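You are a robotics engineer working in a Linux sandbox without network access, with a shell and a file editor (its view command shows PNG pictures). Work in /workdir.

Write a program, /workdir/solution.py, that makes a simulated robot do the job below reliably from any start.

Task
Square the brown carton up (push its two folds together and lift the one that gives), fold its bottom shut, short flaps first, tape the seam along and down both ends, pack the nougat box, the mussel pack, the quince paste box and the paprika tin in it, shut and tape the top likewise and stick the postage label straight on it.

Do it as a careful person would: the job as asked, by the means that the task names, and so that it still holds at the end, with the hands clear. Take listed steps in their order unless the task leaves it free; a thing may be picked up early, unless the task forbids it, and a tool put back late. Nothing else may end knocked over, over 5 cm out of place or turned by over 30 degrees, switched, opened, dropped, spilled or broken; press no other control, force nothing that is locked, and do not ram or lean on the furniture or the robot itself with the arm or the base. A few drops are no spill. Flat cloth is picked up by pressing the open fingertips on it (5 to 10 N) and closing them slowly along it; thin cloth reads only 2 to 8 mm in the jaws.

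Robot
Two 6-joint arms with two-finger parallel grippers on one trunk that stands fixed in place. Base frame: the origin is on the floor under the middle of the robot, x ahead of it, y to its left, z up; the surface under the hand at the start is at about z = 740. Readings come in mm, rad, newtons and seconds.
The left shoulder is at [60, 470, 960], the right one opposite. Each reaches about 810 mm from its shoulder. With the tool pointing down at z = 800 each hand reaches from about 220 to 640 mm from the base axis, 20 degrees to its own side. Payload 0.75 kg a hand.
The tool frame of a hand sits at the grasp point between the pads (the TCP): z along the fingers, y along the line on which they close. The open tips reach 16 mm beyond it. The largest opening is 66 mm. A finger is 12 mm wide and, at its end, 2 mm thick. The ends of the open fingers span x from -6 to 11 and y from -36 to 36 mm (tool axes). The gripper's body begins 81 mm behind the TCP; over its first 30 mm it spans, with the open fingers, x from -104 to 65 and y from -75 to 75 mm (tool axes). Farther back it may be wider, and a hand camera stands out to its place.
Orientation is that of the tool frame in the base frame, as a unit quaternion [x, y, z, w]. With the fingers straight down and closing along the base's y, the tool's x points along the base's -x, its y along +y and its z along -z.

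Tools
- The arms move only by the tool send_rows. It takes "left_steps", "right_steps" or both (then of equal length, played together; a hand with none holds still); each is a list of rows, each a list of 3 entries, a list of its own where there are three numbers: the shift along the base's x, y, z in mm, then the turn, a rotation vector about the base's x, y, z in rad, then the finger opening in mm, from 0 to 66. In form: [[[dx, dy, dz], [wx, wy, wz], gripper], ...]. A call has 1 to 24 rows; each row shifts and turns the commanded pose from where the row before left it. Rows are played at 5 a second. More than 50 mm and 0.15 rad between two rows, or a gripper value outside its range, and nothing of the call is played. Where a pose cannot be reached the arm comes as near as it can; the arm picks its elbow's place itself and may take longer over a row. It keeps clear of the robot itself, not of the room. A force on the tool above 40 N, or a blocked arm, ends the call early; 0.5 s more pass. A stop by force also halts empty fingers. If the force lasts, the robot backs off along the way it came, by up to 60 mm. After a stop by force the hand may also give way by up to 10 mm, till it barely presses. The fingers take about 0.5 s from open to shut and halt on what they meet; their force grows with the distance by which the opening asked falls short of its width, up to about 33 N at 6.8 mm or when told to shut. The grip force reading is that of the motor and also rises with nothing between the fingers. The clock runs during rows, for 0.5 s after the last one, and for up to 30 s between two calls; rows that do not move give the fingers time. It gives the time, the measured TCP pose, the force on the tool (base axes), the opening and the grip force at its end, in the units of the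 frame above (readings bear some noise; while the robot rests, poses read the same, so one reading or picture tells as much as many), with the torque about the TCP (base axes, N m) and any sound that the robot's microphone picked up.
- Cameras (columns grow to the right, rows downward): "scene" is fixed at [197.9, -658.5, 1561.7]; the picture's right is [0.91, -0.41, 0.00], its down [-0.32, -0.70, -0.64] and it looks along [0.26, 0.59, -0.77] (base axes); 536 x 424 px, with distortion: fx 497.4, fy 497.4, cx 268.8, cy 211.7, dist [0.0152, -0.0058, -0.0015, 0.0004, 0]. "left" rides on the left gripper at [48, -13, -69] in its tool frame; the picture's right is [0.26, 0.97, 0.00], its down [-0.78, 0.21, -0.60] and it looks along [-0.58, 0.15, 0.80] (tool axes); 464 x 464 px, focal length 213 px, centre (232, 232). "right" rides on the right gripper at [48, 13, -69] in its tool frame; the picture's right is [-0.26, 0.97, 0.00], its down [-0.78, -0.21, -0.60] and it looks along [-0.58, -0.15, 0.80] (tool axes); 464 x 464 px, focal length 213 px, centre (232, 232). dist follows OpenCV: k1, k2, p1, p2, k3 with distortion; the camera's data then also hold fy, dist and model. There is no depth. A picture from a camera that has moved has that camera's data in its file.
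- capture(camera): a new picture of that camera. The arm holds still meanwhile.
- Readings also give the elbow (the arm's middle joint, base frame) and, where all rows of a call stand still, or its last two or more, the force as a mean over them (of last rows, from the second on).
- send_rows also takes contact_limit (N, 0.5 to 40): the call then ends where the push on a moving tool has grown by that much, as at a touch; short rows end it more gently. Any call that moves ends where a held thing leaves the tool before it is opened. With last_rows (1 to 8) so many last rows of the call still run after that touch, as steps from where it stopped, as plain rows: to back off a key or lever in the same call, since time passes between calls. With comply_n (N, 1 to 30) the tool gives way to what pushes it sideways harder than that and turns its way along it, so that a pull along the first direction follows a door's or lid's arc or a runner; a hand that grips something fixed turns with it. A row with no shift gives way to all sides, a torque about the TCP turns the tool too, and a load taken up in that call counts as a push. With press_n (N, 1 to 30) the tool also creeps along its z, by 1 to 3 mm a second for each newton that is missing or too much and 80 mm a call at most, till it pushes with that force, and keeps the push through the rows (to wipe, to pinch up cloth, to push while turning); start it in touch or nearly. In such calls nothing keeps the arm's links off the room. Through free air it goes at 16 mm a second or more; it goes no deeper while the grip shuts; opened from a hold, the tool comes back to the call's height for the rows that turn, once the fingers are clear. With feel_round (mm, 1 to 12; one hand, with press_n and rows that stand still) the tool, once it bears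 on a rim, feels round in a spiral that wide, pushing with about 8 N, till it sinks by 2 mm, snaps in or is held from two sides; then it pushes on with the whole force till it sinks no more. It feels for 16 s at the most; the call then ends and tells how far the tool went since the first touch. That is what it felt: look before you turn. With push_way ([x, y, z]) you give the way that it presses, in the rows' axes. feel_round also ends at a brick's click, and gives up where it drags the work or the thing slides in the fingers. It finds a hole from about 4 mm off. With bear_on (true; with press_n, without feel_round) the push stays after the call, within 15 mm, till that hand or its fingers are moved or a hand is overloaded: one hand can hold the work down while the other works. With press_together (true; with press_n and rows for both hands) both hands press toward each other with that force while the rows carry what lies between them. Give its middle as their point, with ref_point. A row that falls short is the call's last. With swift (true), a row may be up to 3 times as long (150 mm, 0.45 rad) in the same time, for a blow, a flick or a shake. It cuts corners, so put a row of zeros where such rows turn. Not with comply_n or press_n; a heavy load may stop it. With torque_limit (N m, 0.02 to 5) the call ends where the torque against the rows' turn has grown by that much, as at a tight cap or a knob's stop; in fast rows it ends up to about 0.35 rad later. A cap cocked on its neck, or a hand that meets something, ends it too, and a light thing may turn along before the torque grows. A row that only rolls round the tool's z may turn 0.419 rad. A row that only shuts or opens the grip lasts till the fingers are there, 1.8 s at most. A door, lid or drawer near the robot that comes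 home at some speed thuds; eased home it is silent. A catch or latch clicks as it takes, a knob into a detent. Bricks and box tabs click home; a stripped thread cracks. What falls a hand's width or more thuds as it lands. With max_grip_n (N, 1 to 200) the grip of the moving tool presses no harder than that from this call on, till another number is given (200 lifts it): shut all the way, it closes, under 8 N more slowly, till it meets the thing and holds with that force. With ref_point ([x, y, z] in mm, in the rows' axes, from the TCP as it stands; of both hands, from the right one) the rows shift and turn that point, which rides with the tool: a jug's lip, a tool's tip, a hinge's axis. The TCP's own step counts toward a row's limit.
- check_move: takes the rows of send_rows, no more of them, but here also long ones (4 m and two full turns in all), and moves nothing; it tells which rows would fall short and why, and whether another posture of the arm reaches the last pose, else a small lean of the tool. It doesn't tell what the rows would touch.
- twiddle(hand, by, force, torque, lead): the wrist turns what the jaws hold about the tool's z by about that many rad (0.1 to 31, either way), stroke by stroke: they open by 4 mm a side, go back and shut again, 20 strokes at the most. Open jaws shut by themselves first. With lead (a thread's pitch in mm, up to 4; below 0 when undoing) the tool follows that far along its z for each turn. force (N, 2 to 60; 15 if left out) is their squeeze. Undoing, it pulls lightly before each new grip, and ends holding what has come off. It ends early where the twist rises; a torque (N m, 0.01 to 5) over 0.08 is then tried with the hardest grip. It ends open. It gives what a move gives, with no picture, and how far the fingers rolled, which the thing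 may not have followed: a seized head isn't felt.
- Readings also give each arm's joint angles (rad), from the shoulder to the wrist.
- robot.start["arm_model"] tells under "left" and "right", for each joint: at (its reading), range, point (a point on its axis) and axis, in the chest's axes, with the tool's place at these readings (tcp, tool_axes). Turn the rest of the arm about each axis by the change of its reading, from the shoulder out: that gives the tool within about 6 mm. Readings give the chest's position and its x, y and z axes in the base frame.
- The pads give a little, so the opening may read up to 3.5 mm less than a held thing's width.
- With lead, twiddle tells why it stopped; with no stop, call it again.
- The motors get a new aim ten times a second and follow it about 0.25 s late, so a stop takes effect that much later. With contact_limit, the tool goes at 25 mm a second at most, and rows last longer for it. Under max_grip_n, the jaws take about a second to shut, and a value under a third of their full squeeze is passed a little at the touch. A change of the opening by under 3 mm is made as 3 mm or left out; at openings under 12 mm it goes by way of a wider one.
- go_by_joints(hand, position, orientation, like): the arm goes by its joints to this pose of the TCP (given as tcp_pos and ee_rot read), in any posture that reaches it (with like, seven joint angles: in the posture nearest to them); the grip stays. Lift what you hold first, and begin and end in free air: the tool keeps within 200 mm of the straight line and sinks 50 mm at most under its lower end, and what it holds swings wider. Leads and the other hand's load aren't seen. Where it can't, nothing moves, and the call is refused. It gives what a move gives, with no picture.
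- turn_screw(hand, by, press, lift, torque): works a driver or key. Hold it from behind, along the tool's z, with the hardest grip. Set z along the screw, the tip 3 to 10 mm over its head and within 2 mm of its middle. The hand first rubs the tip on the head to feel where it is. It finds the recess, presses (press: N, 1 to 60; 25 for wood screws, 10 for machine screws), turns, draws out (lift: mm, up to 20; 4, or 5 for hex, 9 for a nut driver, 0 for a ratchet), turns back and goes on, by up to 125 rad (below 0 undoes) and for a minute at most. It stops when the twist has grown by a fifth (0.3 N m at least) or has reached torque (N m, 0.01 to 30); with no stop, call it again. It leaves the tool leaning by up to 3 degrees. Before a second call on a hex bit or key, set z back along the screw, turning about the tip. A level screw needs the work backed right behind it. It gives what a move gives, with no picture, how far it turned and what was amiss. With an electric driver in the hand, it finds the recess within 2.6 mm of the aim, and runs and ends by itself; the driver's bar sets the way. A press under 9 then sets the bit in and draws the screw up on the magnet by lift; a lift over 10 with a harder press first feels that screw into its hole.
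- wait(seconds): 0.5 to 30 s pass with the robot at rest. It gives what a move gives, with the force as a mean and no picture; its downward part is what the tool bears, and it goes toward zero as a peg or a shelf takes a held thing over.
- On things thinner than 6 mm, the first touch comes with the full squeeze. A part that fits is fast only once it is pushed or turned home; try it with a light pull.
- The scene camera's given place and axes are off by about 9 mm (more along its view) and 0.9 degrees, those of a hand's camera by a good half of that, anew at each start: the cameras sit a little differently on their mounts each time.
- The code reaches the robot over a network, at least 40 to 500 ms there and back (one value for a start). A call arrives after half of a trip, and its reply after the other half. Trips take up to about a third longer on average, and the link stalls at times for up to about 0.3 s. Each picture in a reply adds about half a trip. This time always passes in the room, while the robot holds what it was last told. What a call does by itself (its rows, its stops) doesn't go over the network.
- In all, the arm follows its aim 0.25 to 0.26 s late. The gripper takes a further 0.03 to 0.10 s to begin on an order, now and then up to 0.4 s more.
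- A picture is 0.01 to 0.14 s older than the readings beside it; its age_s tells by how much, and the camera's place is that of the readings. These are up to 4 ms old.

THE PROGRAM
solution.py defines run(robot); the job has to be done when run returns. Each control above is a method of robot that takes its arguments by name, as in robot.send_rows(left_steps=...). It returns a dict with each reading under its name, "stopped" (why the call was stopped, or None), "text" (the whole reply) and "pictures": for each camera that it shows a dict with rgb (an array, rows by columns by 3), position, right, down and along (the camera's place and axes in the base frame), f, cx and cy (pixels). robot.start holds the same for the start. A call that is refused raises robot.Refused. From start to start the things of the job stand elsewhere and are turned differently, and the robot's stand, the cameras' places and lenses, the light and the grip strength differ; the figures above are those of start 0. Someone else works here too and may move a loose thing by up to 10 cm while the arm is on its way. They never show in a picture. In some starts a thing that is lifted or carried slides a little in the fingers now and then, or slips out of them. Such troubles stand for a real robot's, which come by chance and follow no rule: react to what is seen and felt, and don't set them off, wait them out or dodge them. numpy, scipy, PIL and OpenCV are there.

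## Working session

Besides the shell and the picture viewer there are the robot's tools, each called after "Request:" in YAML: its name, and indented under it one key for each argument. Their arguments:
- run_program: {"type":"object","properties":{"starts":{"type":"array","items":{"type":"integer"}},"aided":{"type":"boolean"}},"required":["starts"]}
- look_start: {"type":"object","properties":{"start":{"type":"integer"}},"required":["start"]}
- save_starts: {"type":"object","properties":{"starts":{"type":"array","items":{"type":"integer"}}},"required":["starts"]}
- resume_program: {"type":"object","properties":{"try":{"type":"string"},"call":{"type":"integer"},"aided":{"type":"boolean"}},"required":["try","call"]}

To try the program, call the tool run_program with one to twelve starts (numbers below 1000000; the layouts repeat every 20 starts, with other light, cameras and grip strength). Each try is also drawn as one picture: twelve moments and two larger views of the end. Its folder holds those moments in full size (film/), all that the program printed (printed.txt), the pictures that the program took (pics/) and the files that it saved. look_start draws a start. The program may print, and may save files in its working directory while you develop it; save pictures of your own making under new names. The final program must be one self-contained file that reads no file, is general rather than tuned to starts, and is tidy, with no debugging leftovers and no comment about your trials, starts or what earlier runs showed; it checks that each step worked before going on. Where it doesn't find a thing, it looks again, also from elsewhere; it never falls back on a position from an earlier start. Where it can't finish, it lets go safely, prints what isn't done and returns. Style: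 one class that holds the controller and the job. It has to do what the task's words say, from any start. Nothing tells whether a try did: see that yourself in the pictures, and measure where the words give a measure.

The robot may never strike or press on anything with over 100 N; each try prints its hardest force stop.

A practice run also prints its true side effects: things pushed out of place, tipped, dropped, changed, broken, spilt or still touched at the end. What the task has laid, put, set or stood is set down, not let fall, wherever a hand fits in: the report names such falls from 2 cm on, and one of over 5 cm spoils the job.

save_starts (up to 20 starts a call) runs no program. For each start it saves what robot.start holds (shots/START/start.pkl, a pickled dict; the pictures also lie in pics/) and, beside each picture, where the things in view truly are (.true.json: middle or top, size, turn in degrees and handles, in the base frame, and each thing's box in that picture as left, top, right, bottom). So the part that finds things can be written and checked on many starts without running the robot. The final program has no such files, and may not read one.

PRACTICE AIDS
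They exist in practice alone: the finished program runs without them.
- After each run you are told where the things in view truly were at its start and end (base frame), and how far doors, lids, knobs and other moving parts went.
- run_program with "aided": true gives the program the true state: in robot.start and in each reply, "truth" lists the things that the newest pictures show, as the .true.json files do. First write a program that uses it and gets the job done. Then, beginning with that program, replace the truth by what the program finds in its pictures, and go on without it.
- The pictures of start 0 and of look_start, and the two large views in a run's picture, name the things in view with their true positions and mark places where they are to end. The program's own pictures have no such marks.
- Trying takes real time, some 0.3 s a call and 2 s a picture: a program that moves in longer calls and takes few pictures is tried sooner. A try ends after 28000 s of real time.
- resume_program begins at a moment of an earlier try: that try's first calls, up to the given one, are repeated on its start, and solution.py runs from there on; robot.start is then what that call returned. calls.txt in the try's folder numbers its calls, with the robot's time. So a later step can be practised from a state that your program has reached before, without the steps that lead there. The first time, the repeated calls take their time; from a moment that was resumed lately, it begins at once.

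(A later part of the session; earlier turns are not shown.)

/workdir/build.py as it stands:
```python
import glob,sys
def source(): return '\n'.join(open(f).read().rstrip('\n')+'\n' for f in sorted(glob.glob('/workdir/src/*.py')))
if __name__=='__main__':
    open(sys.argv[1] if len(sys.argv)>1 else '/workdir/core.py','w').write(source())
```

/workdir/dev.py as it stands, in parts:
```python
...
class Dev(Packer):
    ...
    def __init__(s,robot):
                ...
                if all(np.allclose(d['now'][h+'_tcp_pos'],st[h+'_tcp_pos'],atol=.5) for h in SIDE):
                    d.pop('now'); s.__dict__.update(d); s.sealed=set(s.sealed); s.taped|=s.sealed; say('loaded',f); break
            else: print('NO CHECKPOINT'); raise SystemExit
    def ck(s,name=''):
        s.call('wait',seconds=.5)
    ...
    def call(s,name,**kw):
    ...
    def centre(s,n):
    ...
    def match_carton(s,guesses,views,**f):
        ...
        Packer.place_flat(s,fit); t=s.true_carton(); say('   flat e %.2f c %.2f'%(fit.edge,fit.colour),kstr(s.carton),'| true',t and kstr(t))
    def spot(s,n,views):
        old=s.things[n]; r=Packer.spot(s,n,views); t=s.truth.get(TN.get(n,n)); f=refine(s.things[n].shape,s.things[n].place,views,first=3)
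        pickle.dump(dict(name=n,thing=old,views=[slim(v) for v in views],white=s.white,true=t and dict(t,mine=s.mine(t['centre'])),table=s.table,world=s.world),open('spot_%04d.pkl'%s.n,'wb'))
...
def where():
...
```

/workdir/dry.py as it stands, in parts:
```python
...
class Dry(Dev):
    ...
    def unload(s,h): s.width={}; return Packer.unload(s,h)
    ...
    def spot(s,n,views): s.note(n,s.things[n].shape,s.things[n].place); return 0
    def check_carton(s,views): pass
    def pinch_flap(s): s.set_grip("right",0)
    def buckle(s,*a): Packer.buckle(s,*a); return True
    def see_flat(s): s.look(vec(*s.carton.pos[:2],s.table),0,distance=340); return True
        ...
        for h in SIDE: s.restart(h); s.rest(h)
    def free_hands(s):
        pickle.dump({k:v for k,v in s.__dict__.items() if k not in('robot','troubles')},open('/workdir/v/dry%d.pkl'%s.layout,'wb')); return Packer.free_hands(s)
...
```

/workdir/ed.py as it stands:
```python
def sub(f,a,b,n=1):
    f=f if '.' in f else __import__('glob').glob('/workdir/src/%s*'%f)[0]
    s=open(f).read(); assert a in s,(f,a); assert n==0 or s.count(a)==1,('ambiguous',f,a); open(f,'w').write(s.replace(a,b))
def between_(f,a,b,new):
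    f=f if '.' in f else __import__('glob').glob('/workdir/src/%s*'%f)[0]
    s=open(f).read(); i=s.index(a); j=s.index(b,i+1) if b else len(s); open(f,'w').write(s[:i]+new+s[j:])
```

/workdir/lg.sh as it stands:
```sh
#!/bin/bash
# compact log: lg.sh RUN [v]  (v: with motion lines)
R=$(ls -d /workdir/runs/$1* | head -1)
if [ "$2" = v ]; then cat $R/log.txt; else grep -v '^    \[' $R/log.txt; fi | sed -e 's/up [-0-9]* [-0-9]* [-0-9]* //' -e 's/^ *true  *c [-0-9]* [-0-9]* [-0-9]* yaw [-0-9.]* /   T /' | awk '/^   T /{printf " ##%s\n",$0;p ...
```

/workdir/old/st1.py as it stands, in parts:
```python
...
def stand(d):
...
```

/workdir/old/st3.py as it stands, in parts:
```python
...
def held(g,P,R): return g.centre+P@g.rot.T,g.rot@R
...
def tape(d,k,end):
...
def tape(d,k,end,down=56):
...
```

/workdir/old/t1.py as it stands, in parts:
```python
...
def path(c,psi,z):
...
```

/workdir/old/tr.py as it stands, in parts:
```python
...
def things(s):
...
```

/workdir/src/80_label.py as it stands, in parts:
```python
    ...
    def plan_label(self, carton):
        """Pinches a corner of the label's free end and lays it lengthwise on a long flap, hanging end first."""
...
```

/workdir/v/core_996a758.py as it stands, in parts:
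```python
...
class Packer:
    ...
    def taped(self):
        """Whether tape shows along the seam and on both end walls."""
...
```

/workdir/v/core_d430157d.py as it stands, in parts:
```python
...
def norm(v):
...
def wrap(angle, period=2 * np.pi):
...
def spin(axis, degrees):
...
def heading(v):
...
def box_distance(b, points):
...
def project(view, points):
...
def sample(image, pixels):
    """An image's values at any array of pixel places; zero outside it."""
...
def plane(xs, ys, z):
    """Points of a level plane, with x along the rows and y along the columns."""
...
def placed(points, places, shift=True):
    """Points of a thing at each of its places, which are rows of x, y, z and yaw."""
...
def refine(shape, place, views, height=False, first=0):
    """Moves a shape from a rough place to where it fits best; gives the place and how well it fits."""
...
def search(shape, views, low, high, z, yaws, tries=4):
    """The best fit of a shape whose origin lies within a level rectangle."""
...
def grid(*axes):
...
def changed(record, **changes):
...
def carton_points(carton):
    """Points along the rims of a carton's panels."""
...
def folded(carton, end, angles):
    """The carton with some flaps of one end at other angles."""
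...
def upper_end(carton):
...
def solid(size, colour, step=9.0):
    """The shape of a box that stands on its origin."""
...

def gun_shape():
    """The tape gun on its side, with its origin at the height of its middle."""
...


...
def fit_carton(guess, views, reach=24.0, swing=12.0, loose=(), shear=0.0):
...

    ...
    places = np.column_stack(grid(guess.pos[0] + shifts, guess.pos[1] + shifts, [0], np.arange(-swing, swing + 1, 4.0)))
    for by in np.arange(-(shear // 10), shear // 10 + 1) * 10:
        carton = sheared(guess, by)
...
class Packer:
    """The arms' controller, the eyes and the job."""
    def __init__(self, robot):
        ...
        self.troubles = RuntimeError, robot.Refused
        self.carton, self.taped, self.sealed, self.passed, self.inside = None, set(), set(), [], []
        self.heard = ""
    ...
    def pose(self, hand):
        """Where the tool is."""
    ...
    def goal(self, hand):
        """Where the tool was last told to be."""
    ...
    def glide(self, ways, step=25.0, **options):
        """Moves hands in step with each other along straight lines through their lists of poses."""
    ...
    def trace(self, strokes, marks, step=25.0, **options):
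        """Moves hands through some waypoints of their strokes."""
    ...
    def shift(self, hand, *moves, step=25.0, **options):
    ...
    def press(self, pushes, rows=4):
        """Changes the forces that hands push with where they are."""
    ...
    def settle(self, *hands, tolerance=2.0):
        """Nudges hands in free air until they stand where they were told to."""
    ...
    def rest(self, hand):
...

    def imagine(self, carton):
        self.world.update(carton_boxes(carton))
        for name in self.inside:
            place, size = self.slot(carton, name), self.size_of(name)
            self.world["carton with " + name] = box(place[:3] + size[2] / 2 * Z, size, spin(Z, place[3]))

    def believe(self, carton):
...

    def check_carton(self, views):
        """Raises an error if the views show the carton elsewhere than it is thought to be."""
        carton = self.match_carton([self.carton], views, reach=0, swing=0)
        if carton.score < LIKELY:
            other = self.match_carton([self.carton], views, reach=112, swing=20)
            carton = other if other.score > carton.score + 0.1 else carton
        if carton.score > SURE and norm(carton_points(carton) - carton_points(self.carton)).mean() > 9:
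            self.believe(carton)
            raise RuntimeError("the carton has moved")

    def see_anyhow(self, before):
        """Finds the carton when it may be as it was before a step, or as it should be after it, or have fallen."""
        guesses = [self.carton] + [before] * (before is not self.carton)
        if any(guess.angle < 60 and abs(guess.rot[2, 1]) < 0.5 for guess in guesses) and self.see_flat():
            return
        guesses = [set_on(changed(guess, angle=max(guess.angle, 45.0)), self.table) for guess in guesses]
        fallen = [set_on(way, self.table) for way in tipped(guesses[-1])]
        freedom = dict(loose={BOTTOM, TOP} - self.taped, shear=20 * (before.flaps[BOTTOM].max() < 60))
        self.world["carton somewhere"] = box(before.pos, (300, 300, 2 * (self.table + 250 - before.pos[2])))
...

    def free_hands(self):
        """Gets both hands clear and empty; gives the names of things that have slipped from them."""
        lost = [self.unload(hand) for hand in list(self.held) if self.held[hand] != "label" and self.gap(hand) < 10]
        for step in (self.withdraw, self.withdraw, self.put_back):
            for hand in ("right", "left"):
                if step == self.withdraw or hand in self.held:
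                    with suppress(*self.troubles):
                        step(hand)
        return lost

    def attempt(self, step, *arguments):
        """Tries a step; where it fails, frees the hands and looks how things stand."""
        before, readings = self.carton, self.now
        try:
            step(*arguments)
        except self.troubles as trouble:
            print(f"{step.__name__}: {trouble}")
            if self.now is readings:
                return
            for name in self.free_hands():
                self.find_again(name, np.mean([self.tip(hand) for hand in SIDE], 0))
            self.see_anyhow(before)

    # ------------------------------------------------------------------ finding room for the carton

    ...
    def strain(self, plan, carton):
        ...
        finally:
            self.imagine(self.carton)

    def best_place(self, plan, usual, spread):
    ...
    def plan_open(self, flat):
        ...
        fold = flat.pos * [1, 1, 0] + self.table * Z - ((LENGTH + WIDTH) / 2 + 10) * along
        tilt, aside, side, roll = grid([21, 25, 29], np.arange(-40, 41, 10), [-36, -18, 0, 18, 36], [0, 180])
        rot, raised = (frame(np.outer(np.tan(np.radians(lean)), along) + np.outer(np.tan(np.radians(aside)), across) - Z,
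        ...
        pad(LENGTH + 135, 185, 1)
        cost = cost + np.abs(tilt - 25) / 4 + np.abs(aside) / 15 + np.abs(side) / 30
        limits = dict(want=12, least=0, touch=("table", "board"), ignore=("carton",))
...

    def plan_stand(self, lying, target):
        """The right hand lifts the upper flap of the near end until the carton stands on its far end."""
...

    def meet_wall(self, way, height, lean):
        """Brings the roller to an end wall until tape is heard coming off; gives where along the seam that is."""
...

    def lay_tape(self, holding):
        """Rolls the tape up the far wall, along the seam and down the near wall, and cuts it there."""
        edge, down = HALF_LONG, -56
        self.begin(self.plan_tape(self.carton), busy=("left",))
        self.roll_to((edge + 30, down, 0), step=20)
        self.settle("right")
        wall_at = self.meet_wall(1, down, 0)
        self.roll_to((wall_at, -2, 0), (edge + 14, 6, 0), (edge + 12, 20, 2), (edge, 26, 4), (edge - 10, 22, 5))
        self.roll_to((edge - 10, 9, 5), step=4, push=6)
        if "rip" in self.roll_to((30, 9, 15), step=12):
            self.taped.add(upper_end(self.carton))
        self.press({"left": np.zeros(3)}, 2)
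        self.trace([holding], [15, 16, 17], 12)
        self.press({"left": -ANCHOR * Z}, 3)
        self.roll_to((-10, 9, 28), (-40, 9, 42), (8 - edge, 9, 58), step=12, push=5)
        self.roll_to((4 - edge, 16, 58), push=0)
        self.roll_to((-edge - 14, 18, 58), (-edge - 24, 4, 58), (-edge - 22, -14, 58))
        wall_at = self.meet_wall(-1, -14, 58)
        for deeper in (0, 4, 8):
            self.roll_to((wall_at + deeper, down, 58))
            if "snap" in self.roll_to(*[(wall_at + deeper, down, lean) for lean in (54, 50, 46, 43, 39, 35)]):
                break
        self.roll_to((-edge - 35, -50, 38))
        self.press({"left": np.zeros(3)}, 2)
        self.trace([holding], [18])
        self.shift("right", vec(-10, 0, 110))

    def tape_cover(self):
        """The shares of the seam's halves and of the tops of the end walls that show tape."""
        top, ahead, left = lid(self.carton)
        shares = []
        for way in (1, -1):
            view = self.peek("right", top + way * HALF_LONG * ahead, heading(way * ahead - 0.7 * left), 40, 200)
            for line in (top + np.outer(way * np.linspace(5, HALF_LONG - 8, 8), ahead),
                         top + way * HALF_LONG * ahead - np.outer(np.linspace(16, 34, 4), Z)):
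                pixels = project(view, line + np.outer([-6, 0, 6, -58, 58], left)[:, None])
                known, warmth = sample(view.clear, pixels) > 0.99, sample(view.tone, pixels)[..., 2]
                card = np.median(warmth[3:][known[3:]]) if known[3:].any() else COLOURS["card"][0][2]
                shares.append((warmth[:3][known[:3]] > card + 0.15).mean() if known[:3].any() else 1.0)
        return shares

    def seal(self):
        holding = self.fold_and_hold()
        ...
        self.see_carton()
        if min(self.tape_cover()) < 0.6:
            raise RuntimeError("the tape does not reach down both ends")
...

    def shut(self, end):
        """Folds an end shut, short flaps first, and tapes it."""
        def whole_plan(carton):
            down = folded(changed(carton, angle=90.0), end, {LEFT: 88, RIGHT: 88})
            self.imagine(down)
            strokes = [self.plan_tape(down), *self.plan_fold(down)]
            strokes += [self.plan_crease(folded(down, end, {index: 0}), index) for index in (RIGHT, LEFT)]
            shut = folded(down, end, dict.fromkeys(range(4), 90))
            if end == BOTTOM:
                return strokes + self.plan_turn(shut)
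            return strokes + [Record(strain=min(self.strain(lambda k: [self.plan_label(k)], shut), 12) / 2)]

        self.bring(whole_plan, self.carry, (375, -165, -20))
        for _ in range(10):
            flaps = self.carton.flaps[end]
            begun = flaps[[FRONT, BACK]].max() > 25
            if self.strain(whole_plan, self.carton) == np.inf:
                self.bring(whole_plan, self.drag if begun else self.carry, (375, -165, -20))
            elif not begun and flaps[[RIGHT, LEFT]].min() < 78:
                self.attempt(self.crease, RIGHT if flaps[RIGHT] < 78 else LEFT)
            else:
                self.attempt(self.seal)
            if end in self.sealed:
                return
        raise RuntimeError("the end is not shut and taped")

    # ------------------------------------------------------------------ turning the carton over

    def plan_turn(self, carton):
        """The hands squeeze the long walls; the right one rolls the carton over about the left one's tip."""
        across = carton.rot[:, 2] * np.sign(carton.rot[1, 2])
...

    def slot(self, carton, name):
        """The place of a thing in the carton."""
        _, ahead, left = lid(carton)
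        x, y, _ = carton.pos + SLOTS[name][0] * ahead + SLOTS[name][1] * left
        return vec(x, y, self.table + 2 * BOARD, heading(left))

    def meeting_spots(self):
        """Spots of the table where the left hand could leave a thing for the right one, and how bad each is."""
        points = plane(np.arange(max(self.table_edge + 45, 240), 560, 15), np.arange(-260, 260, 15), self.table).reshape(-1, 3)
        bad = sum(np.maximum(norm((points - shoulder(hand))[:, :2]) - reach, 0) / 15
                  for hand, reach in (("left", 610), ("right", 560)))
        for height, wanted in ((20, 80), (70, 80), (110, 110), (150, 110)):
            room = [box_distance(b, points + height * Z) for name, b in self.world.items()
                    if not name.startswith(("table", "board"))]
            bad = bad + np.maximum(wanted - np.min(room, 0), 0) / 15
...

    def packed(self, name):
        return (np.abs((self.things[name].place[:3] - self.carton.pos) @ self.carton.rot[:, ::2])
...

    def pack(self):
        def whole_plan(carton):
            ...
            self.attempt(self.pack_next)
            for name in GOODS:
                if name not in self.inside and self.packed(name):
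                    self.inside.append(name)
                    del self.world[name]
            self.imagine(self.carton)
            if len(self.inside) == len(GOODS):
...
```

View /workdir/v/a.png

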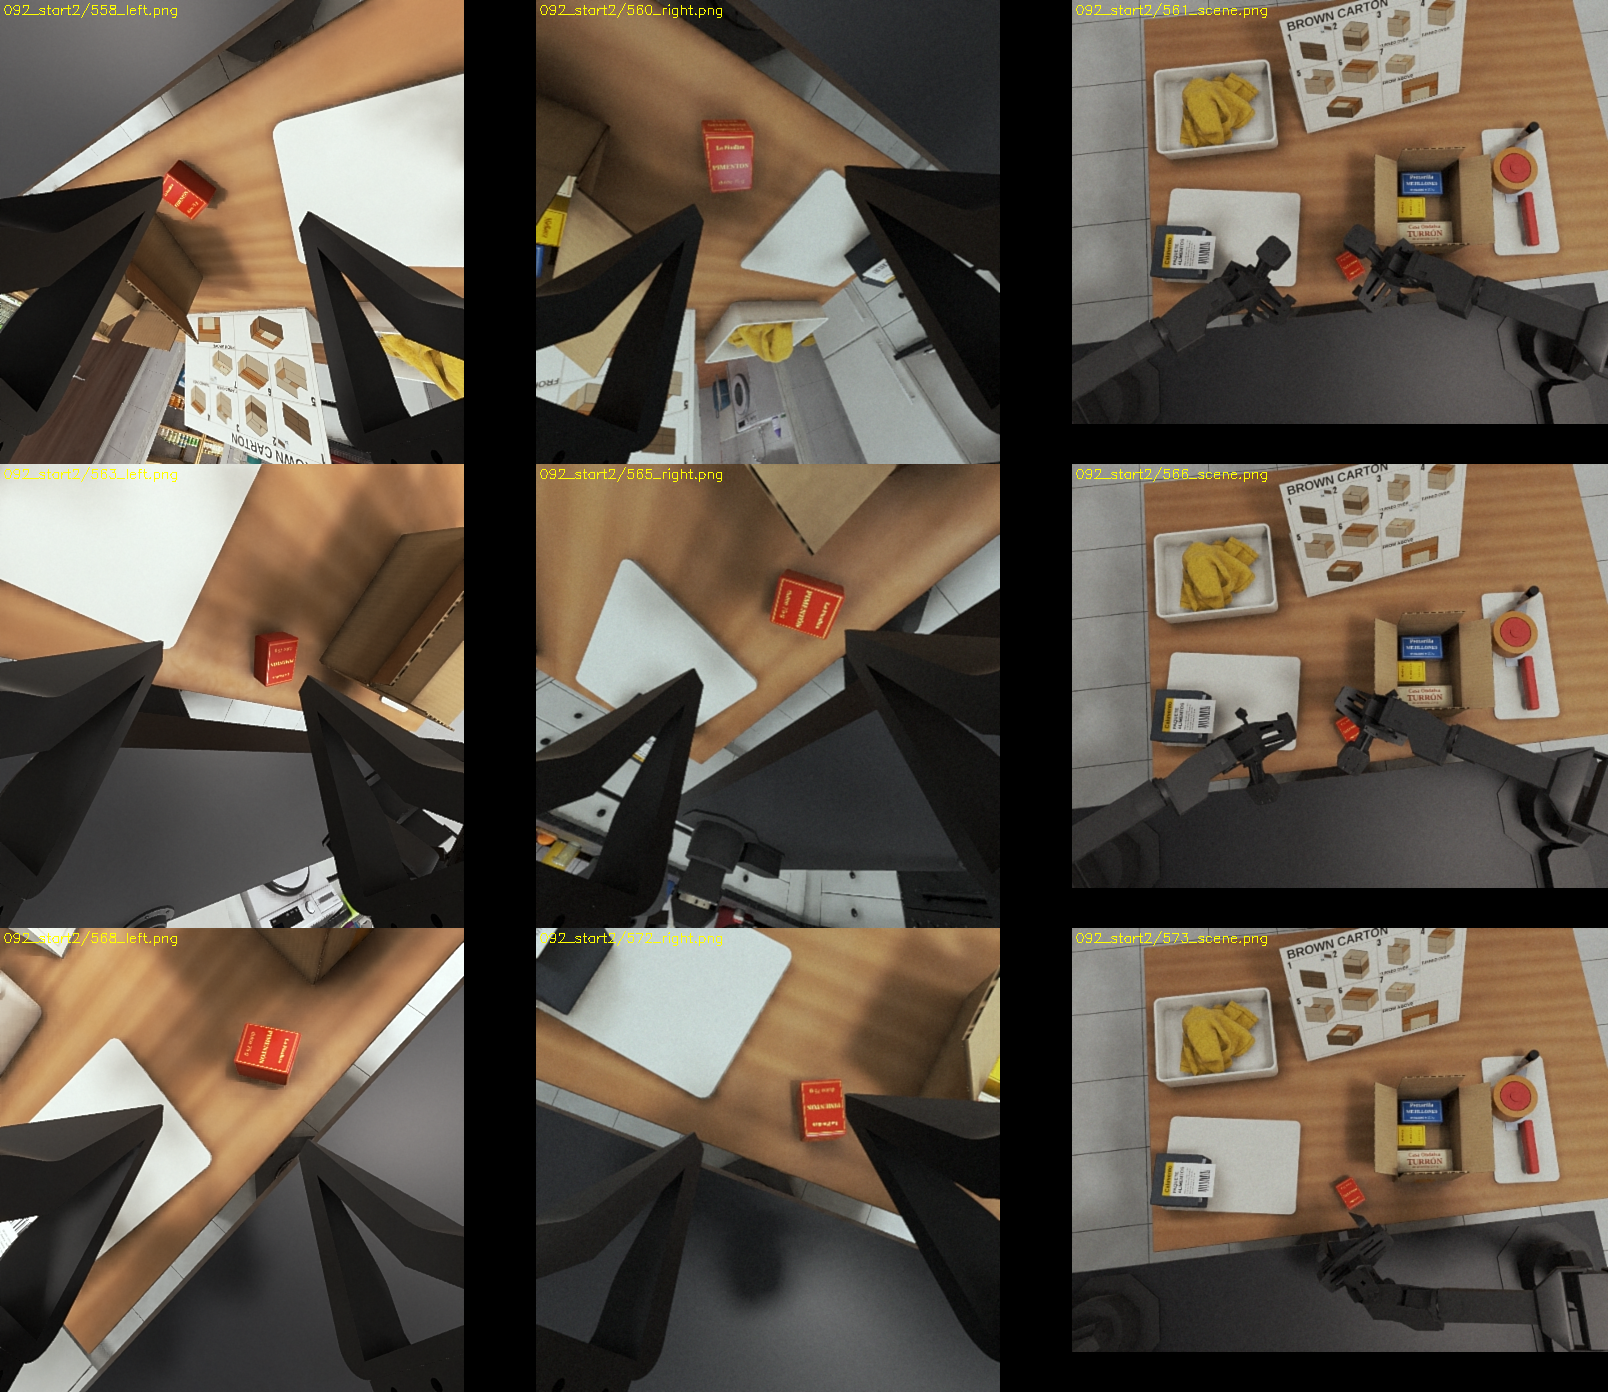

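```bash
cd /workdir; cat > /tmp/e.py <<'E'
import sys; sys.path.insert(0,'/workdir')
from ed import *
# 1 opening
between_('50','    def buckle(','    def plan_stand(','''    def buckle(self, strokes, along, height):
        """Squeezes the folds together, the right hand at a height, and lifts one; tells whether the carton gave."""
        def squeeze(force):
            return {"left": force * along - 8 * Z, "right": -force * along}

        def span():
            return norm(self.tip("left") - self.tip("right"))

        def off(hand):
            return self.pose(hand)[0] - self.goal(hand)[0]

        right = strokes[1]
        right.pos[:, 2] += height - right.pos[2, 2]
        self.trace(strokes, [1], pushes=squeeze(0))
        self.trace(strokes, [2], 4)
        for _ in range(3):
            short = height - self.pose("right")[0][2]
            if abs(short) > 0.8:
                right.pos[:, 2] += short * (1 if short > 0 else 0.5)
                self.trace(strokes, [2, 2])
        self.press(squeeze(6))
        flat = span()
        for mark, force, step in ((3, 12, 6), (3, 22, 0), (4, 5, 7)):
            self.trace(strokes, [mark] * (1 if step else 6), step or 1, pushes=squeeze(force))
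            if off("left")[2] > 4.5:
                raise RuntimeError("the left tips went over the fold")
            if force == 12 and off("right") @ along < -14:
                break
        else:
            if span() < flat - 8:
                return True
        self.trace(strokes, [2], 10, pushes=squeeze(0))
        return False

    def open_up(self):
        flat, strokes = self.carton, self.plan_open(self.carton)
        right, along = strokes[1], flat.rot[:, 0]
        self.set_about(*strokes)
        self.point["right"] = TIP + OPEN / 2 * Y * np.sign(along @ right.rot[1] @ Y)
        self.glide({s.hand: [(s.pos[1] + 10 * Z, s.rot[1]), (s.pos[1] - 6 * Z, s.rot[1])] for s in strokes}, 7)
        for stroke in strokes:
            stroke.pos[:, 2] += self.pose(stroke.hand)[0][2] - stroke.pos[1, 2]
        ground = right.pos[1, 2]
        if not any(self.buckle(strokes, along, ground + higher) for higher in (8.5, 7, 10, 5.5)):
            raise RuntimeError("the carton did not open")
        self.trace(strokes, [5], 7, pushes={"left": -8 * Z, "right": np.zeros(3)})
        if norm(self.pose("right")[0] - right.pos[5]) > 16:
            raise RuntimeError("the carton did not open far")
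        self.trace(strokes, [6], 7, pushes={"left": np.zeros(3)})
        self.trace(strokes, [7, 8], 7)
        self.call("wait", seconds=3)
        self.trace(strokes, range(9, 12), 7)
        self.believe(self.opened(flat))
        self.trace(strokes, [12])
        self.point["right"] = TIP
        self.see_carton(shear=30)

''')
sub('50','grid([21, 25, 29], np.arange(-40','grid([22, 24, 27], np.arange(-40')
sub('50','np.abs(tilt - 25) / 4','np.abs(tilt - 24) / 3')
# 2 false alarms
sub('17','''    for by in np.arange(-(shear''','''    places = places[norm(places[:, :2] - guess.pos[:2]) < reach + 6]
    for by in np.arange(-(shear''')
between_('30','    def check_carton(','    def see_anyhow(','''    def check_carton(self, views):
        """Raises an error if the views show the carton elsewhere than it is thought to be.

        Where a closer look has just put the carton back at the same place, that counts.
        """
        def differ(one, other):
            return norm(carton_points(one) - carton_points(other)).mean() > 9

        carton = self.match_carton([self.carton], views, reach=0, swing=0)
        if carton.score < LIKELY and (self.doubted is None or differ(self.doubted, self.carton)):
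            other = self.match_carton([self.carton], views, reach=104, swing=20)
            carton = other if other.score > carton.score + 0.1 else carton
        if carton.score > SURE and differ(carton, self.carton):
            self.doubted = self.carton
            self.believe(carton)
            raise RuntimeError("the carton has moved")

''')
sub('20','''self.carton, self.taped, self.sealed, self.passed, self.inside = None, set(), set(), [], []''','''self.carton, self.doubted, self.taped, self.sealed = None, None, set(), set()
        self.passed, self.inside = [], {}''')
# 3 tape
between_('60','    def meet_wall(','    def seal(','''    def lay_tape(self, holding):
        """Rolls the tape up the far wall, along the seam and down the near wall, and cuts it there.

        The arm and the grip give way, so the roller is led to lie well within the walls.
        """
        edge, down = HALF_LONG, -56
        self.begin(self.plan_tape(self.carton), busy=("left",))
        self.roll_to((edge + 30, down, 0), step=20)
        self.settle("right")
        self.roll_to((edge - 15, down, 0), step=4)
        self.roll_to((edge - 15, -2, 0), (edge + 14, 6, 0), (edge + 12, 20, 2), (edge, 26, 4), (edge - 8, 22, 5))
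        self.roll_to((edge - 8, 9, 5), step=4, push=6)
        if "rip" in self.roll_to((30, 9, 15), step=12):
            self.taped.add(upper_end(self.carton))
        self.press({"left": np.zeros(3)}, 2)
        self.trace([holding], [15, 16, 17], 12)
        self.press({"left": -ANCHOR * Z}, 3)
        self.roll_to((-10, 9, 28), (-40, 9, 42), (18 - edge, 9, 56), step=12, push=5)
        self.roll_to((-edge, 9, 58), step=5, push=1)
        self.roll_to((-edge - 18, 9, 58), (-edge - 18, -3, 58), step=5, push=0)
        self.roll_to((10 - edge, -3, 58), step=4)
        self.roll_to(*[(10 - edge, down + 4, lean) for lean in (58, 54, 50, 46, 42, 38, 35)])
        self.roll_to((-edge - 35, -50, 38))
        self.shift("right", vec(-10, 0, 110))
        self.press({"left": np.zeros(3)}, 2)
        self.trace([holding], [18])

    def tape_cover(self):
        """The shares of the seam's halves and of the tops of the end walls that show tape."""
        top, ahead, left = lid(self.carton)
        shares = []
        for way in (1, -1):
            view = self.peek("right", top + way * HALF_LONG * ahead, heading(way * ahead - 0.7 * left), 40, 200)
            for line in (top + np.outer(way * np.linspace(5, HALF_LONG - 5, 12), ahead),
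                         top + way * HALF_LONG * ahead - np.outer(np.linspace(9, 34, 6), Z)):
                pixels = project(view, line + np.outer([-6, 0, 6, -58, 58], left)[:, None])
                known, warmth = sample(view.clear, pixels) > 0.99, sample(view.tone, pixels)[..., 1:].sum(-1)
                card = np.median(warmth[3:][known[3:]]) if known[3:].any() else sum(COLOURS["card"][0][1:])
                shares.append((warmth[:3][known[:3]] > card + 0.09).mean() if known[:3].any() else 1.0)
        return shares

''')
sub('60','min(self.tape_cover()) < 0.6','min(self.tape_cover()) < 0.7')
# 4 begun
between_('60','    def shut(','    # ------------------------------------------------------------------ turning','''    def shut(self, end):
        """Folds an end shut, short flaps first, and tapes it."""
        def begun():
            return self.carton.flaps[end, [FRONT, BACK]].max() > 25

        def whole_plan(carton):
            down = folded(changed(carton, angle=90.0), end, {LEFT: 88, RIGHT: 88})
            self.imagine(down)
            strokes = [self.plan_tape(down), *self.plan_fold(down)]
            if not begun():
                strokes += [self.plan_crease(folded(down, end, {index: 0}), index) for index in (RIGHT, LEFT)]
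            shut = folded(down, end, dict.fromkeys(range(4), 90))
            if end == BOTTOM:
                return strokes + self.plan_turn(shut)
            return strokes + [Record(strain=min(self.strain(lambda k: [self.plan_label(k)], shut), 12) / 2)]

        self.bring(whole_plan, self.carry, (375, -165, -20))
        for _ in range(10):
            flaps = self.carton.flaps[end]
            if self.strain(whole_plan, self.carton) == np.inf:
                self.bring(whole_plan, self.drag if flaps[[FRONT, BACK]].min() > 75 else self.carry, (375, -165, -20))
            elif not begun() and flaps[[RIGHT, LEFT]].min() < 78:
                self.attempt(self.crease, RIGHT if flaps[RIGHT] < 78 else LEFT)
            else:
                self.attempt(self.seal)
            if end in self.sealed:
                return
        raise RuntimeError("the end is not shut and taped")

''')
# 5 fallen things
between_('30','    def spot(','    def imagine(','''    def grounded(self, name, place):
        """A thing's place, with the height of what it lies on there."""
        if name == "label":
            return place
        floors = [self.world["board of goods"], self.world["board of gun"]]
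        raised = self.within(place) or any(box_distance(b, vec(*place[:2], b.centre[2])) < 0 for b in floors)
        return vec(*place[:2], self.table + TRAY * raised + 29 * (name == "gun"), place[3])

    def within(self, place):
        """Whether a place lies, seen from above, within the standing carton's walls."""
        off = np.abs((place[:3] - self.carton.pos) @ self.carton.rot[:, ::2])
        return self.carton.rot[2, 1] > 0.9 and (off < (LENGTH / 2, WIDTH / 2)).all()

    def spot(self, name, views, fell_at=None):
        """Finds a thing again in some views, where it was or not far off; gives how far it has moved, or None."""
        thing = self.things[name]
        fit = changed(refine(thing.shape, thing.place, views), shape=thing.shape)
        if fit.edge < 0.5 or fit.colour < 0.1:
            near, span = (thing.place[:2], 130) if fell_at is None else (fell_at[:2], 190)
            for shape in sides_up(*GOODS[name]) if name in GOODS and fell_at is not None else [thing.shape]:
                other = search(shape, views, near - span, near + span, thing.place[2], np.arange(0, 360, 12))
                other = changed(refine(shape, self.grounded(name, other.place), views), shape=shape)
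                fit = max(fit, other, key=lambda fit: fit.score)
        if fit.edge < 0.38 or fit.colour < 0.1 or fit.score < 0.55:
            return None
        self.note(name, fit.shape, fit.place)
        return norm(fit.place[:2] - thing.place[:2]) + abs(wrap(fit.place[3] - thing.place[3], 180))

    def find_again(self, name, fell_at=None):
        """Looks for a thing from one side after another until it is found."""
        views = []
        for attempt in range(4):
            near = self.things[name].place[:3] if fell_at is None else vec(*fell_at[:2], self.table)
            views += self.look(near, attempt, distance=300 + 30 * attempt)
            if self.spot(name, views, near if attempt else fell_at) is not None:
                return
        raise RuntimeError(f"the {name} is not to be found")

''')
sub('30','''        for name in self.inside:
            place, size = self.slot(carton, name), self.size_of(name)
            self.world["carton with " + name] = box(place[:3] + size[2] / 2 * Z, size, spin(Z, place[3]))
''','''        for name, b in self.inside.items():
            self.world["carton with " + name] = box(carton.pos + carton.rot @ b.centre, 2 * b.half, carton.rot @ b.rot)
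''')
sub('16','''def gun_shape''','''def sides_up(size, colour):
    """The shapes of a box on each of the sides on which it may come to rest."""
    return [solid((*sorted(np.delete(size, up), reverse=True), size[up]), colour) for up in range(3) if size[up] < 80]


def gun_shape''')
between_('35','    def free_hands(',None,'''    def free_hands(self):
        """Gets both hands clear and empty; gives the things that have slipped from them, and where."""
        lost = [(self.tip(hand), self.unload(hand)) for hand in list(self.held)
                if self.held[hand] != "label" and self.gap(hand) < 10]
        for step in (self.withdraw, self.withdraw, self.put_back):
            for hand in ("right", "left"):
                if step == self.withdraw or hand in self.held:
                    with suppress(*self.troubles):
                        step(hand)
        return lost

    def attempt(self, step, *arguments):
        """Tries a step; where it fails, frees the hands and looks how things stand."""
        before, readings = self.carton, self.now
        try:
            step(*arguments)
        except self.troubles as trouble:
            print(f"{step.__name__}: {trouble}")
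            if self.now is readings:
                return
            for point, name in self.free_hands():
                self.find_again(name, point)
            self.see_anyhow(before)
''')
between_('70','    def slot(','    def meeting_spots(','''    def slot(self, carton, name):
        """The place for a thing in the carton: its own, or where that is too small for it, on top of what is there."""
        (_, ahead, left), size = lid(carton), self.size_of(name)
        along, aside = SLOTS[name]
        aside = np.sign(aside) * min(abs(aside), (WIDTH - size[0]) / 2 - 4)
        place = vec(*(carton.pos + along * ahead + aside * left)[:2], self.table + 2 * BOARD, heading(left))
        footprint = placed(plane(*np.outer(size[:2], np.linspace(-0.46, 0.46, 7)), 10).reshape(-1, 3), place)
        for b in self.inside.values():
            if box_distance(b, (footprint - carton.pos) @ carton.rot).min() < 0 and not along:
                return vec(*(carton.pos + np.clip(carton.rot @ b.centre @ left, -30, 30) * left)[:2],
                           place[2] + 2 * b.half[2], place[3])
        return place

''')
between_('70','    def packed(','    def pack(','')
between_('70','''            for name in GOODS:
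                if name not in self.inside and self.packed''','''            self.imagine(self.carton)
            if len''','''            for name in GOODS:
                if name not in self.inside and self.within(self.things[name].place):
                    b, carton = self.world.pop(name), self.carton
                    self.inside[name] = box((b.centre - carton.pos) @ carton.rot, 2 * b.half, carton.rot.T @ b.rot)
''')
sub('dev.py','''    def spot(s,n,views):
        old=s.things[n]; r=Packer.spot(s,n,views);''','''    def spot(s,n,views,*a):
        old=s.things[n]; r=Packer.spot(s,n,views,*a);''')
sub('dev.py',"s.taped|=s.sealed;","s.taped|=s.sealed; s.fix();")
sub('dev.py',"    def ck(s,name=''):","""    def fix(s):
        if isinstance(s.inside,list):
            k=s.carton; s.inside={n:box((s.world['carton with '+n].centre-k.pos)@k.rot,2*s.world['carton with '+n].half,k.rot.T@s.world['carton with '+n].rot) for n in s.inside}
    def ck(s,name=''):""")
sub('dry.py','def spot(s,n,views):','def spot(s,n,views,*a):')
E
python3 /tmp/e.py; grep -n "def labelled" -A4 src/80_label.py; export OMP_NUM_THREADS=1 OPENBLAS_NUM_THREADS=1; timeout 500 python3 dry.py 2 | tail -5 | cut -c1-200; cat solution.py
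```

```text
60:    def labelled(self):
61-        off = np.abs((self.things["label"].place[:3] - self.carton.pos) @ self.carton.rot[:, ::2])
62-        return (off < (HALF_LONG, HALF_WIDE)).all()
63-
64-    def stick_label(self):
== sticking the label on t 980
  place 365 -151 1 strain 6.3 now 386 -126 -26 strain 8.8 (5 s)
CK lay_label  t 980 cpu 71
CK dab  t 1049 cpu 71
end t 1133 calls 557 cpu 71
exec(open('/workdir/dev.py').read())
def run(robot):
    go(robot,until=lambda s,n:getattr(s,'fails',0)>=4 or s.now['t']>1900)
```

```bash
cd /workdir; python3 - <<'E'
from ed import *
between_('50','''        for mark, force, step in ((3, 12''','''        self.trace(strokes, [2], 10, pushes=squeeze(0))''','''        for marks, force in (([3], 12), ([3] * 6, 22), ([4], 5)):
            self.trace(strokes, marks, 6.5, pushes=squeeze(force))
            if self.pose("left")[0][2] > strokes[0].pos[2, 2] + 4.5:
                raise RuntimeError("the left tips went over the fold")
        if span() < flat - 8:
            return True
''')
sub('50','''        def off(hand):
            return self.pose(hand)[0] - self.goal(hand)[0]

''','')
E
python3 build.py core.py; python3 -m pyflakes core.py 2>/dev/null
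```

```text
(no output)
```

Request:
resume_program:
  try: "092_start2"
  call: 500
  aided: true

```text
start 2: the program ran to its end; ended at 1426 s after 274 calls; force stops 0; side effects: none; picture: runs/093_start2/film.png
truly, at the start (base frame, mm): brown carton middle [450.0, -105.0, 742.0], turned -74.0 degrees; nougat box middle [337.0, 97.0, 759.0], turned -7.0 degrees; brown carton inside top [410.0, -117.0, 816.0], turned -74.0 degrees; mussel pack middle [335.0, 184.0, 762.0], turned -12.0 degrees; quince paste box middle [474.0, 263.0, 766.0], turned -13.0 degrees; paprika tin middle [456.0, 145.0, 781.0], turned -3.0 degrees; postage label middle [353.0, 297.0, 823.0], turned -9.0 degrees; label feeder middle [357.0, 323.0, 785.0], turned -9.0 degrees; parcel board middle [391.0, 215.0, 744.0], turned -9.0 degrees; brown carton left bottom flap middle [363.0, -96.0, 748.0], turned to 0.0 degrees (shut 90.0, open 0.0); brown carton front bottom flap middle [369.0, -128.0, 742.0], turned to 0.0 degrees (shut 90.0, open 0.0); brown carton left wall middle [441.0, -74.0, 748.0], turned to 2.0 degrees (shut 90.0, open 0.0); brown carton left top flap middle [519.0, -51.0, 748.0], turned to 0.0 degrees (shut 90.0, open 0.0); brown carton back bottom flap middle [409.0, -268.0, 751.0], turned to 0.0 degrees (shut 90.0, open 0.0); brown carton front top flap middle [532.0, -81.0, 742.0], turned to 0.0 degrees (shut 90.0, open 0.0); brown carton back wall middle [490.0, -244.0, 751.0], turned to 178.0 degrees (shut 90.0, open 0.0)
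truly, at the end (base frame, mm): brown carton middle [362.0, -200.0, 790.0], turned 155.0 degrees; postage label middle [353.0, 297.0, 823.0], turned -9.0 degrees; brown carton right top flap middle [329.0, -102.0, 834.0], turned to 90.0 degrees (shut 90.0, open 0.0); brown carton front top flap middle [377.0, -167.0, 838.0], turned to 90.3 degrees (shut 90.0, open 0.0); brown carton back top flap middle [408.0, -98.0, 838.0], turned to 90.3 degrees (shut 90.0, open 0.0); brown carton right wall middle [296.0, -87.0, 790.0], turned to 89.1 degrees (shut 90.0, open 0.0); brown carton left top flap middle [455.0, -163.0, 834.0], turned to 90.0 degrees (shut 90.0, open 0.0); brown carton back wall middle [423.0, -65.0, 790.0], turned to 90.9 degrees (shut 90.0, open 0.0); brown carton left wall middle [489.0, -178.0, 790.0], turned to 89.1 degrees (shut 90.0, open 0.0); parcel board middle [391.0, 215.0, 744.0], turned -9.0 degrees; label feeder middle [357.0, 323.0, 785.0], turned -9.0 degrees; red tape gun middle [454.0, -501.0, 777.0], turned -2.0 degrees; tape gun board middle [426.0, -520.0, 744.0], turned -94.0 degrees
truly, parts that move: brown carton left bottom flap turns from 90 (shut) to 0 (open) degrees: 0 at the start, 0 to 154.1 on the way, 89.7 at the end; brown carton front bottom flap turns from 90 (shut) to 0 (open) degrees: 0 at the start, 0 to 90.5 on the way, 90 at the end; brown carton left wall turns from 90 (shut) to 0 (open) degrees: 2 at the start, 2 to 135 on the way, 89.1 at the end; brown carton left top flap turns from 90 (shut) to 0 (open) degrees: 0 at the start, 0 to 142.5 on the way, 90 at the end; brown carton back bottom flap turns from 90 (shut) to 0 (open) degrees: 0 at the start, -1.5 to 90.4 on the way, 90 at the end; brown carton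 front top flap turns from 90 (shut) to 0 (open) degrees: 0 at the start, -93.6 to 90.7 on the way, 90.3 at the end; brown carton back wall turns from 90 (shut) to 0 (open) degrees: 178 at the start, 45 to 178 on the way, 90.9 at the end; brown carton back top flap turns from 90 (shut) to 0 (open) degrees: 0 at the start, -88.2 to 90.6 on the way, 90.3 at the end
pack_next: stopped in row 5 (right hand): the held thing left the tool; the commanded pose is now the measured one
seal: the tape does not reach down both ends
seal: the tape does not reach down both ends
```

```bash
cd /workdir; W=175 ./lg.sh 093_start2 | head -70
```

```text
loaded /workdir/runs/092_start2/ck_910.80.pkl
== packing it t 911
CK pack_next  call 501 t 912
   [504] spot paprika tin moved 3.2 e 0.56 c 0.15 287 -7 742 121 err -0 -1 0 0.7 tilt 0
  [516] STOPPED stopped in row 5 (right hand): the held thing left the tool; the commanded pose is now the measured one
  [516] ! heard thud
  FAILED pack_next  : stopped in row 5 (right hand): the held thing left the tool; the commanded pose is now the measured one @ follow:926 < pass_through:1143 < travel:1158 < 
   [523] spot paprika tin moved 106.8 e 0.57 c 0.55 356 -85 742 124 err 1 -1 0 0.1 tilt 90
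   [530] fit 0.39 c 400 -270 792 yaw 171.3 th 90 fl 90 90 90 90 | -51 117 -48 3 (lrs, 1 s) ##   T th 88 fl 90 90 90 90 | -52 -10 -48 -0  err 5 -2 0 -0.6
CK pack_next  call 531 t 965
   [535] spot paprika tin moved 1.7 e 0.53 c 0.44 355 -85 742 123 err -0 -1 0 -0.7 tilt 90
   [538] spot paprika tin moved 2.8 e 0.59 c 0.40 355 -87 742 124 err 0 -3 0 0.1 tilt 90
   [558] spot paprika tin moved 0.7 e 0.58 c 0.66 405 -241 785 81 err 0 -1 3 -0.2 tilt 90
   [561] fit 0.36 c 398 -269 792 yaw 172.4 th 90 fl 90 90 90 90 | -51 114 -48 3 (rs, 1 s) ##   T th 88 fl 90 90 90 90 | -52 -10 -48 -0  err 2 -2 0 0.4
== shutting and taping its top t 1015
  place 387 -135 -26 strain 8.1 now 398 -269 -8 strain inf (14 s)
CK carry 387 -135 call 562 t 1032
   [567] fit 0.33 c 398 -270 792 yaw 172.6 th 90 fl 90 90 90 90 | -51 114 -48 3 (lrs, 0 s) ##   T th 88 fl 90 90 90 90 | -52 -10 -48 -0  err 3 -3 0 0.6
   [577] fit 0.43 c 387 -138 792 yaw 153.5 th 90 fl 90 90 90 90 | -51 -12 -51 3 (lrs, 1 s) ##   T th 88 fl 90 90 90 90 | -51 -10 -48 -0  err 1 -3 0 0.7
CK crease 1 call 578 t 1055
   [585] fit 0.25 c 387 -138 792 yaw 153.7 th 90 fl 90 90 90 90 | -51 -12 -51 3 (lrs, 0 s) ##   T th 88 fl 90 90 90 90 | -51 -10 -48 -0  err 0 -2 0 0.9
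   [585] fit 0.25 c 387 -138 792 yaw 153.7 th 90 fl 90 90 90 90 | -51 -12 -51 3 (lrs, 1 s) ##   T th 88 fl 90 90 90 90 | -51 -10 -48 -0  err 0 -2 0 0.9
   [600] fit 0.52 c 388 -139 792 yaw 153.2 th 88 fl 90 90 90 90 | -51 87 -51 0 (lrs, 1 s) ##   T th 88 fl 90 90 90 90 | -51 87 -48 -0  err -0 -2 0 0.3
CK crease 3 call 601 t 1098
   [607] fit 0.39 c 388 -138 792 yaw 153.7 th 88 fl 90 90 90 90 | -51 87 -51 0 (lrs, 1 s) ##   T th 88 fl 90 90 90 90 | -51 87 -48 -0  err -0 -1 0 0.8
   [623] fit 0.56 c 389 -139 792 yaw 153.2 th 88 fl 90 90 90 90 | -51 87 -51 84 (lrs, 1 s) ##   T th 88 fl 90 90 90 90 | -51 86 -48 84  err -0 -2 0 0.0
CK seal  call 624 t 1137
   [632] fit 0.48 c 388 -139 792 yaw 153.2 th 88 fl 90 90 90 90 | -51 87 -51 84 (lrs, 1 s) ##   T th 88 fl 90 90 90 90 | -51 86 -48 84  err -1 -2 1 0.0
   [642] fit 0.34 c 389 -135 792 yaw 154.6 th 90 fl 90 90 90 90 | 87 90 87 90 (rs, 1 s) ##   T th 89 fl 90 90 90 90 | 90 92 87 92  err -1 -0 0 0.3
   [647] spot gun moved 7.5 e 0.64 c 0.58 424 -507 778 355 err -2 1 0 -0.4 tilt 0
  [660] ! heard rip, snap, rip
  [666] ! heard snap
  [670] ! heard rip, snap, rip
  [672] ! heard snap
   [689] fit 0.45 c 389 -136 792 yaw 154.3 th 90 fl 90 90 90 90 | 90 90 90 90 (lrs, 1 s) ##   T th 89 fl 90 90 90 90 | 90 90 90 90  err -0 -1 1 0.1
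   tape cover [0.25 1.   0.08 0.67]
  FAILED seal  : the tape does not reach down both ends @ seal:2041
   [699] fit 0.43 c 389 -136 792 yaw 154.3 th 90 fl 90 90 90 90 | 90 90 90 90 (lrs, 1 s) ##   T th 89 fl 90 90 90 90 | 90 90 90 90  err -0 -1 1 0.0
CK seal  call 700 t 1287
   [707] fit 0.37 c 389 -137 792 yaw 154.3 th 90 fl 90 90 90 90 | 90 90 90 90 (lrs, 0 s) ##   T th 89 fl 90 90 90 90 | 90 90 90 90  err -1 -2 1 0.0
   [716] fit 0.31 c 389 -135 792 yaw 154.3 th 90 fl 90 90 90 90 | 90 90 90 90 (rs, 0 s) ##   T th 89 fl 90 90 90 90 | 90 91 90 92  err -0 0 1 0.1
   [719] fit 0.39 c 389 -135 792 yaw 154.7 th 90 fl 90 90 90 90 | 90 90 90 90 (rsrs, 1 s) ##   T th 89 fl 90 90 90 90 | 90 91 90 92  err -0 0 1 0.4
   [723] spot gun moved 9.8 e 0.63 c 0.57 433 -506 778 356 err -1 0 0 -0.7 tilt 0
  [735] ! heard rip, snap, rip
  [741] ! heard snap
   [763] fit 0.45 c 389 -136 792 yaw 154.3 th 90 fl 90 90 90 90 | 90 90 90 90 (lrs, 0 s) ##   T th 89 fl 90 90 90 90 | 90 90 90 90  err -0 -1 1 0.0
   tape cover [0.25 1.   0.06 0.67]
  FAILED seal  : the tape does not reach down both ends @ seal:2041
   [773] fit 0.43 c 389 -136 792 yaw 154.5 th 90 fl 90 90 90 90 | 90 90 90 90 (lrs, 1 s) ##   T th 89 fl 90 90 90 90 | 90 90 90 90  err -0 -1 1 0.2
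CK seal  call 774 t 1426
end t 1426 calls 774
```

```bash
cd /workdir; sed -n '/CK seal  call 624/,/tape cover/p' runs/093_start2/log.txt | cut -c1-150 | grep -v "true  "; ls runs/093_start2/pics/*.png | awk -F/ '{print $4}' | tr '\n' ' ' | tail -c 900
```

```text
CK seal  call 624 t 1137
   [632] fit 0.48 c 388 -139 792 yaw 153.2 up -0 100 0 th 88 fl 90 90 90 90 | -51 87 -51 84 (lrs, 1 s)
    [633] fold_and_hold:1942 l 444 -3 845 e -2 1 -2 F -11 9 4 gap 0.0 | r 324 -274 849 e 0 -1 -0 F -7 -4 4 gap 0.0 
    [634] fold_and_hold:1943 l 395 -105 854 e -1 -1 3 F -8 10 9 gap 0.0 | r 378 -169 859 e 2 1 5 F -5 -4 9 gap 0.0 
    [635] fold_and_hold:1944 r 377 -167 859 e 2 3 4 F -1 -1 19 gap 0.0 
    [636] fold_and_hold:1945 l 336 -117 855 e 1 2 -1 F -0 -0 7 gap 0.0 
    [637] fold_and_hold:1946 l 333 -119 854 e -2 0 -2 F 6 -10 22 gap 0.0 | r 377 -167 859 e 1 4 5 F -6 -2 7 gap 0.0 
    [638] fold_and_hold:1948 r 358 -206 942 e 0 -0 -3 F -1 3 -8 gap 0.0 
   [642] fit 0.34 c 389 -135 792 yaw 154.6 up -0 100 0 th 90 fl 90 90 90 90 | 87 90 87 90 (rs, 1 s)
   [647] spot gun moved 7.5 e 0.64 c 0.58 424 -507 778 355 err -2 1 0 -0.4 tilt 0
    [648] approach:1438 r 368 -521 809 e 1 -1 -0 F -7 2 4 gap 59.8 
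    [649] grasp:1458 r 372 -520 770 e 1 0 1 F -4 -1 9 gap 59.8 
    [650] grasp:1462 r 372 -520 770 e 2 -0 0 F -3 1 4 gap 22.0 
    [651] grasp:1469 r 367 -519 784 e -4 1 -6 F 4 -2 -20 gap 22.0 
    [652] grasp:1470 r 367 -520 882 e -4 1 -7 F 8 -2 -17 gap 21.8 
    [655] lay_tape:1993 r 545 -202 972 e -2 -1 -8 F 1 -0 1 gap 21.8 
    [659] lay_tape:1995 r 512 -189 979 e 6 -8 -1 F 20 3 -5 gap 22.5 rip
  [660] ! heard rip, snap, rip
    [660] lay_tape:1996 r 500 -181 1055 e 2 -4 -5 F 17 4 1 gap 21.8 rip, snap, rip
    [661] lay_tape:1997 r 500 -182 1041 e 2 -5 -6 F 5 -2 3 gap 22.0 rip
    [662] lay_tape:1998 r 402 -134 1046 e -1 -2 -1 F 10 6 6 gap 24.2 rip
    [663] lay_tape:2000 l 332 -118 854 e -3 1 -1 F -7 10 6 gap 0.0 
    [664] lay_tape:2001 l 368 -55 855 e 1 1 -0 F 2 -2 4 gap 0.0 
    [665] lay_tape:2002 l 367 -54 853 e 1 2 -2 F 8 -8 21 gap 0.0 
  [666] ! heard snap
    [666] lay_tape:2003 r 180 -29 979 e -2 -2 -8 F 3 -10 -0 gap 23.0 snap
    [667] lay_tape:2004 r 161 -19 977 e -0 -2 -4 F 3 -10 0 gap 22.2 
    [668] lay_tape:2005 r 143 -12 963 e -2 -2 -6 F 1 0 0 gap 21.8 
    [669] lay_tape:2006 r 161 -20 963 e -9 2 -6 F -8 14 -7 gap 22.5 rip
  [670] ! heard rip, snap, rip
    [670] lay_tape:2007 r 213 -42 968 e -14 6 1 F -9 15 -2 gap 23.0 rip, snap, rip
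    [671] lay_tape:2008 r 177 -27 958 e -1 -2 -6 F 2 -10 -3 gap 22.2 
  [672] ! heard snap
    [672] lay_tape:2009 r 166 -25 1064 e -2 0 -10 F 0 2 -11 gap 22.2 snap
    [673] lay_tape:2010 l 366 -54 854 e -0 3 -1 F -8 6 7 gap 0.0 
    [674] lay_tape:2011 l 380 -32 915 e 1 -0 -1 F 9 -11 -4 gap 0.0 
    [678] put_back:1486 r 367 -519 787 e -3 1 -3 F -6 -0 2 gap 21.8 
    [682] put_back:1488 r 374 -521 769 e 4 -1 2 F -3 2 8 gap 21.8 
    [683] let_go:1474 r 374 -521 769 e 4 -1 2 F -2 -0 7 gap 59.8 
    [684] put_back:1491 r 361 -520 868 e 0 -0 -2 F 8 -0 -9 gap 59.8 
   [689] fit 0.45 c 389 -136 792 yaw 154.3 up -0 100 0 th 90 fl 90 90 90 90 | 90 90 90 90 (lrs, 1 s)
   tape cover [0.25 1.   0.08 0.67]
555_right.png 572_left.png 574_right.png 575_scene.png 579_left.png 581_right.png 582_scene.png 587_right.png 590_right.png 610_right.png 613_right.png 614_scene.png 618_left.png 619_right.png 620_scene.png 627_left.png 629_right.png 630_scene.png 636_left.png 637_right.png 638_scene.png 650_left.png 652_right.png 653_scene.png 658_left.png 659_right.png 660_scene.png 673_left.png 675_right.png 676_scene.png 683_left.png 684_right.png 685_scene.png 694_right.png 695_scene.png 700_right.png 740_left.png 742_right.png 743_scene.png 745_right.png 748_right.png 750_left.png 752_right.png 753_scene.png 759_left.png 760_right.png 761_scene.png 769_right.png 770_scene.png 772_right.png 773_scene.png 777_right.png 815_left.png 817_right.png 818_scene.png 820_right.png 823_right.png 825_left.png 827_right.png 828_scene.png 
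```

```bash
cd /workdir; P=runs/093_start2/pics; python3 mont.py v/a.png 2 1.3 $P/745_right.png $P/748_right.png $P/820_right.png $P/823_right.png
```

```text
(no output)
```

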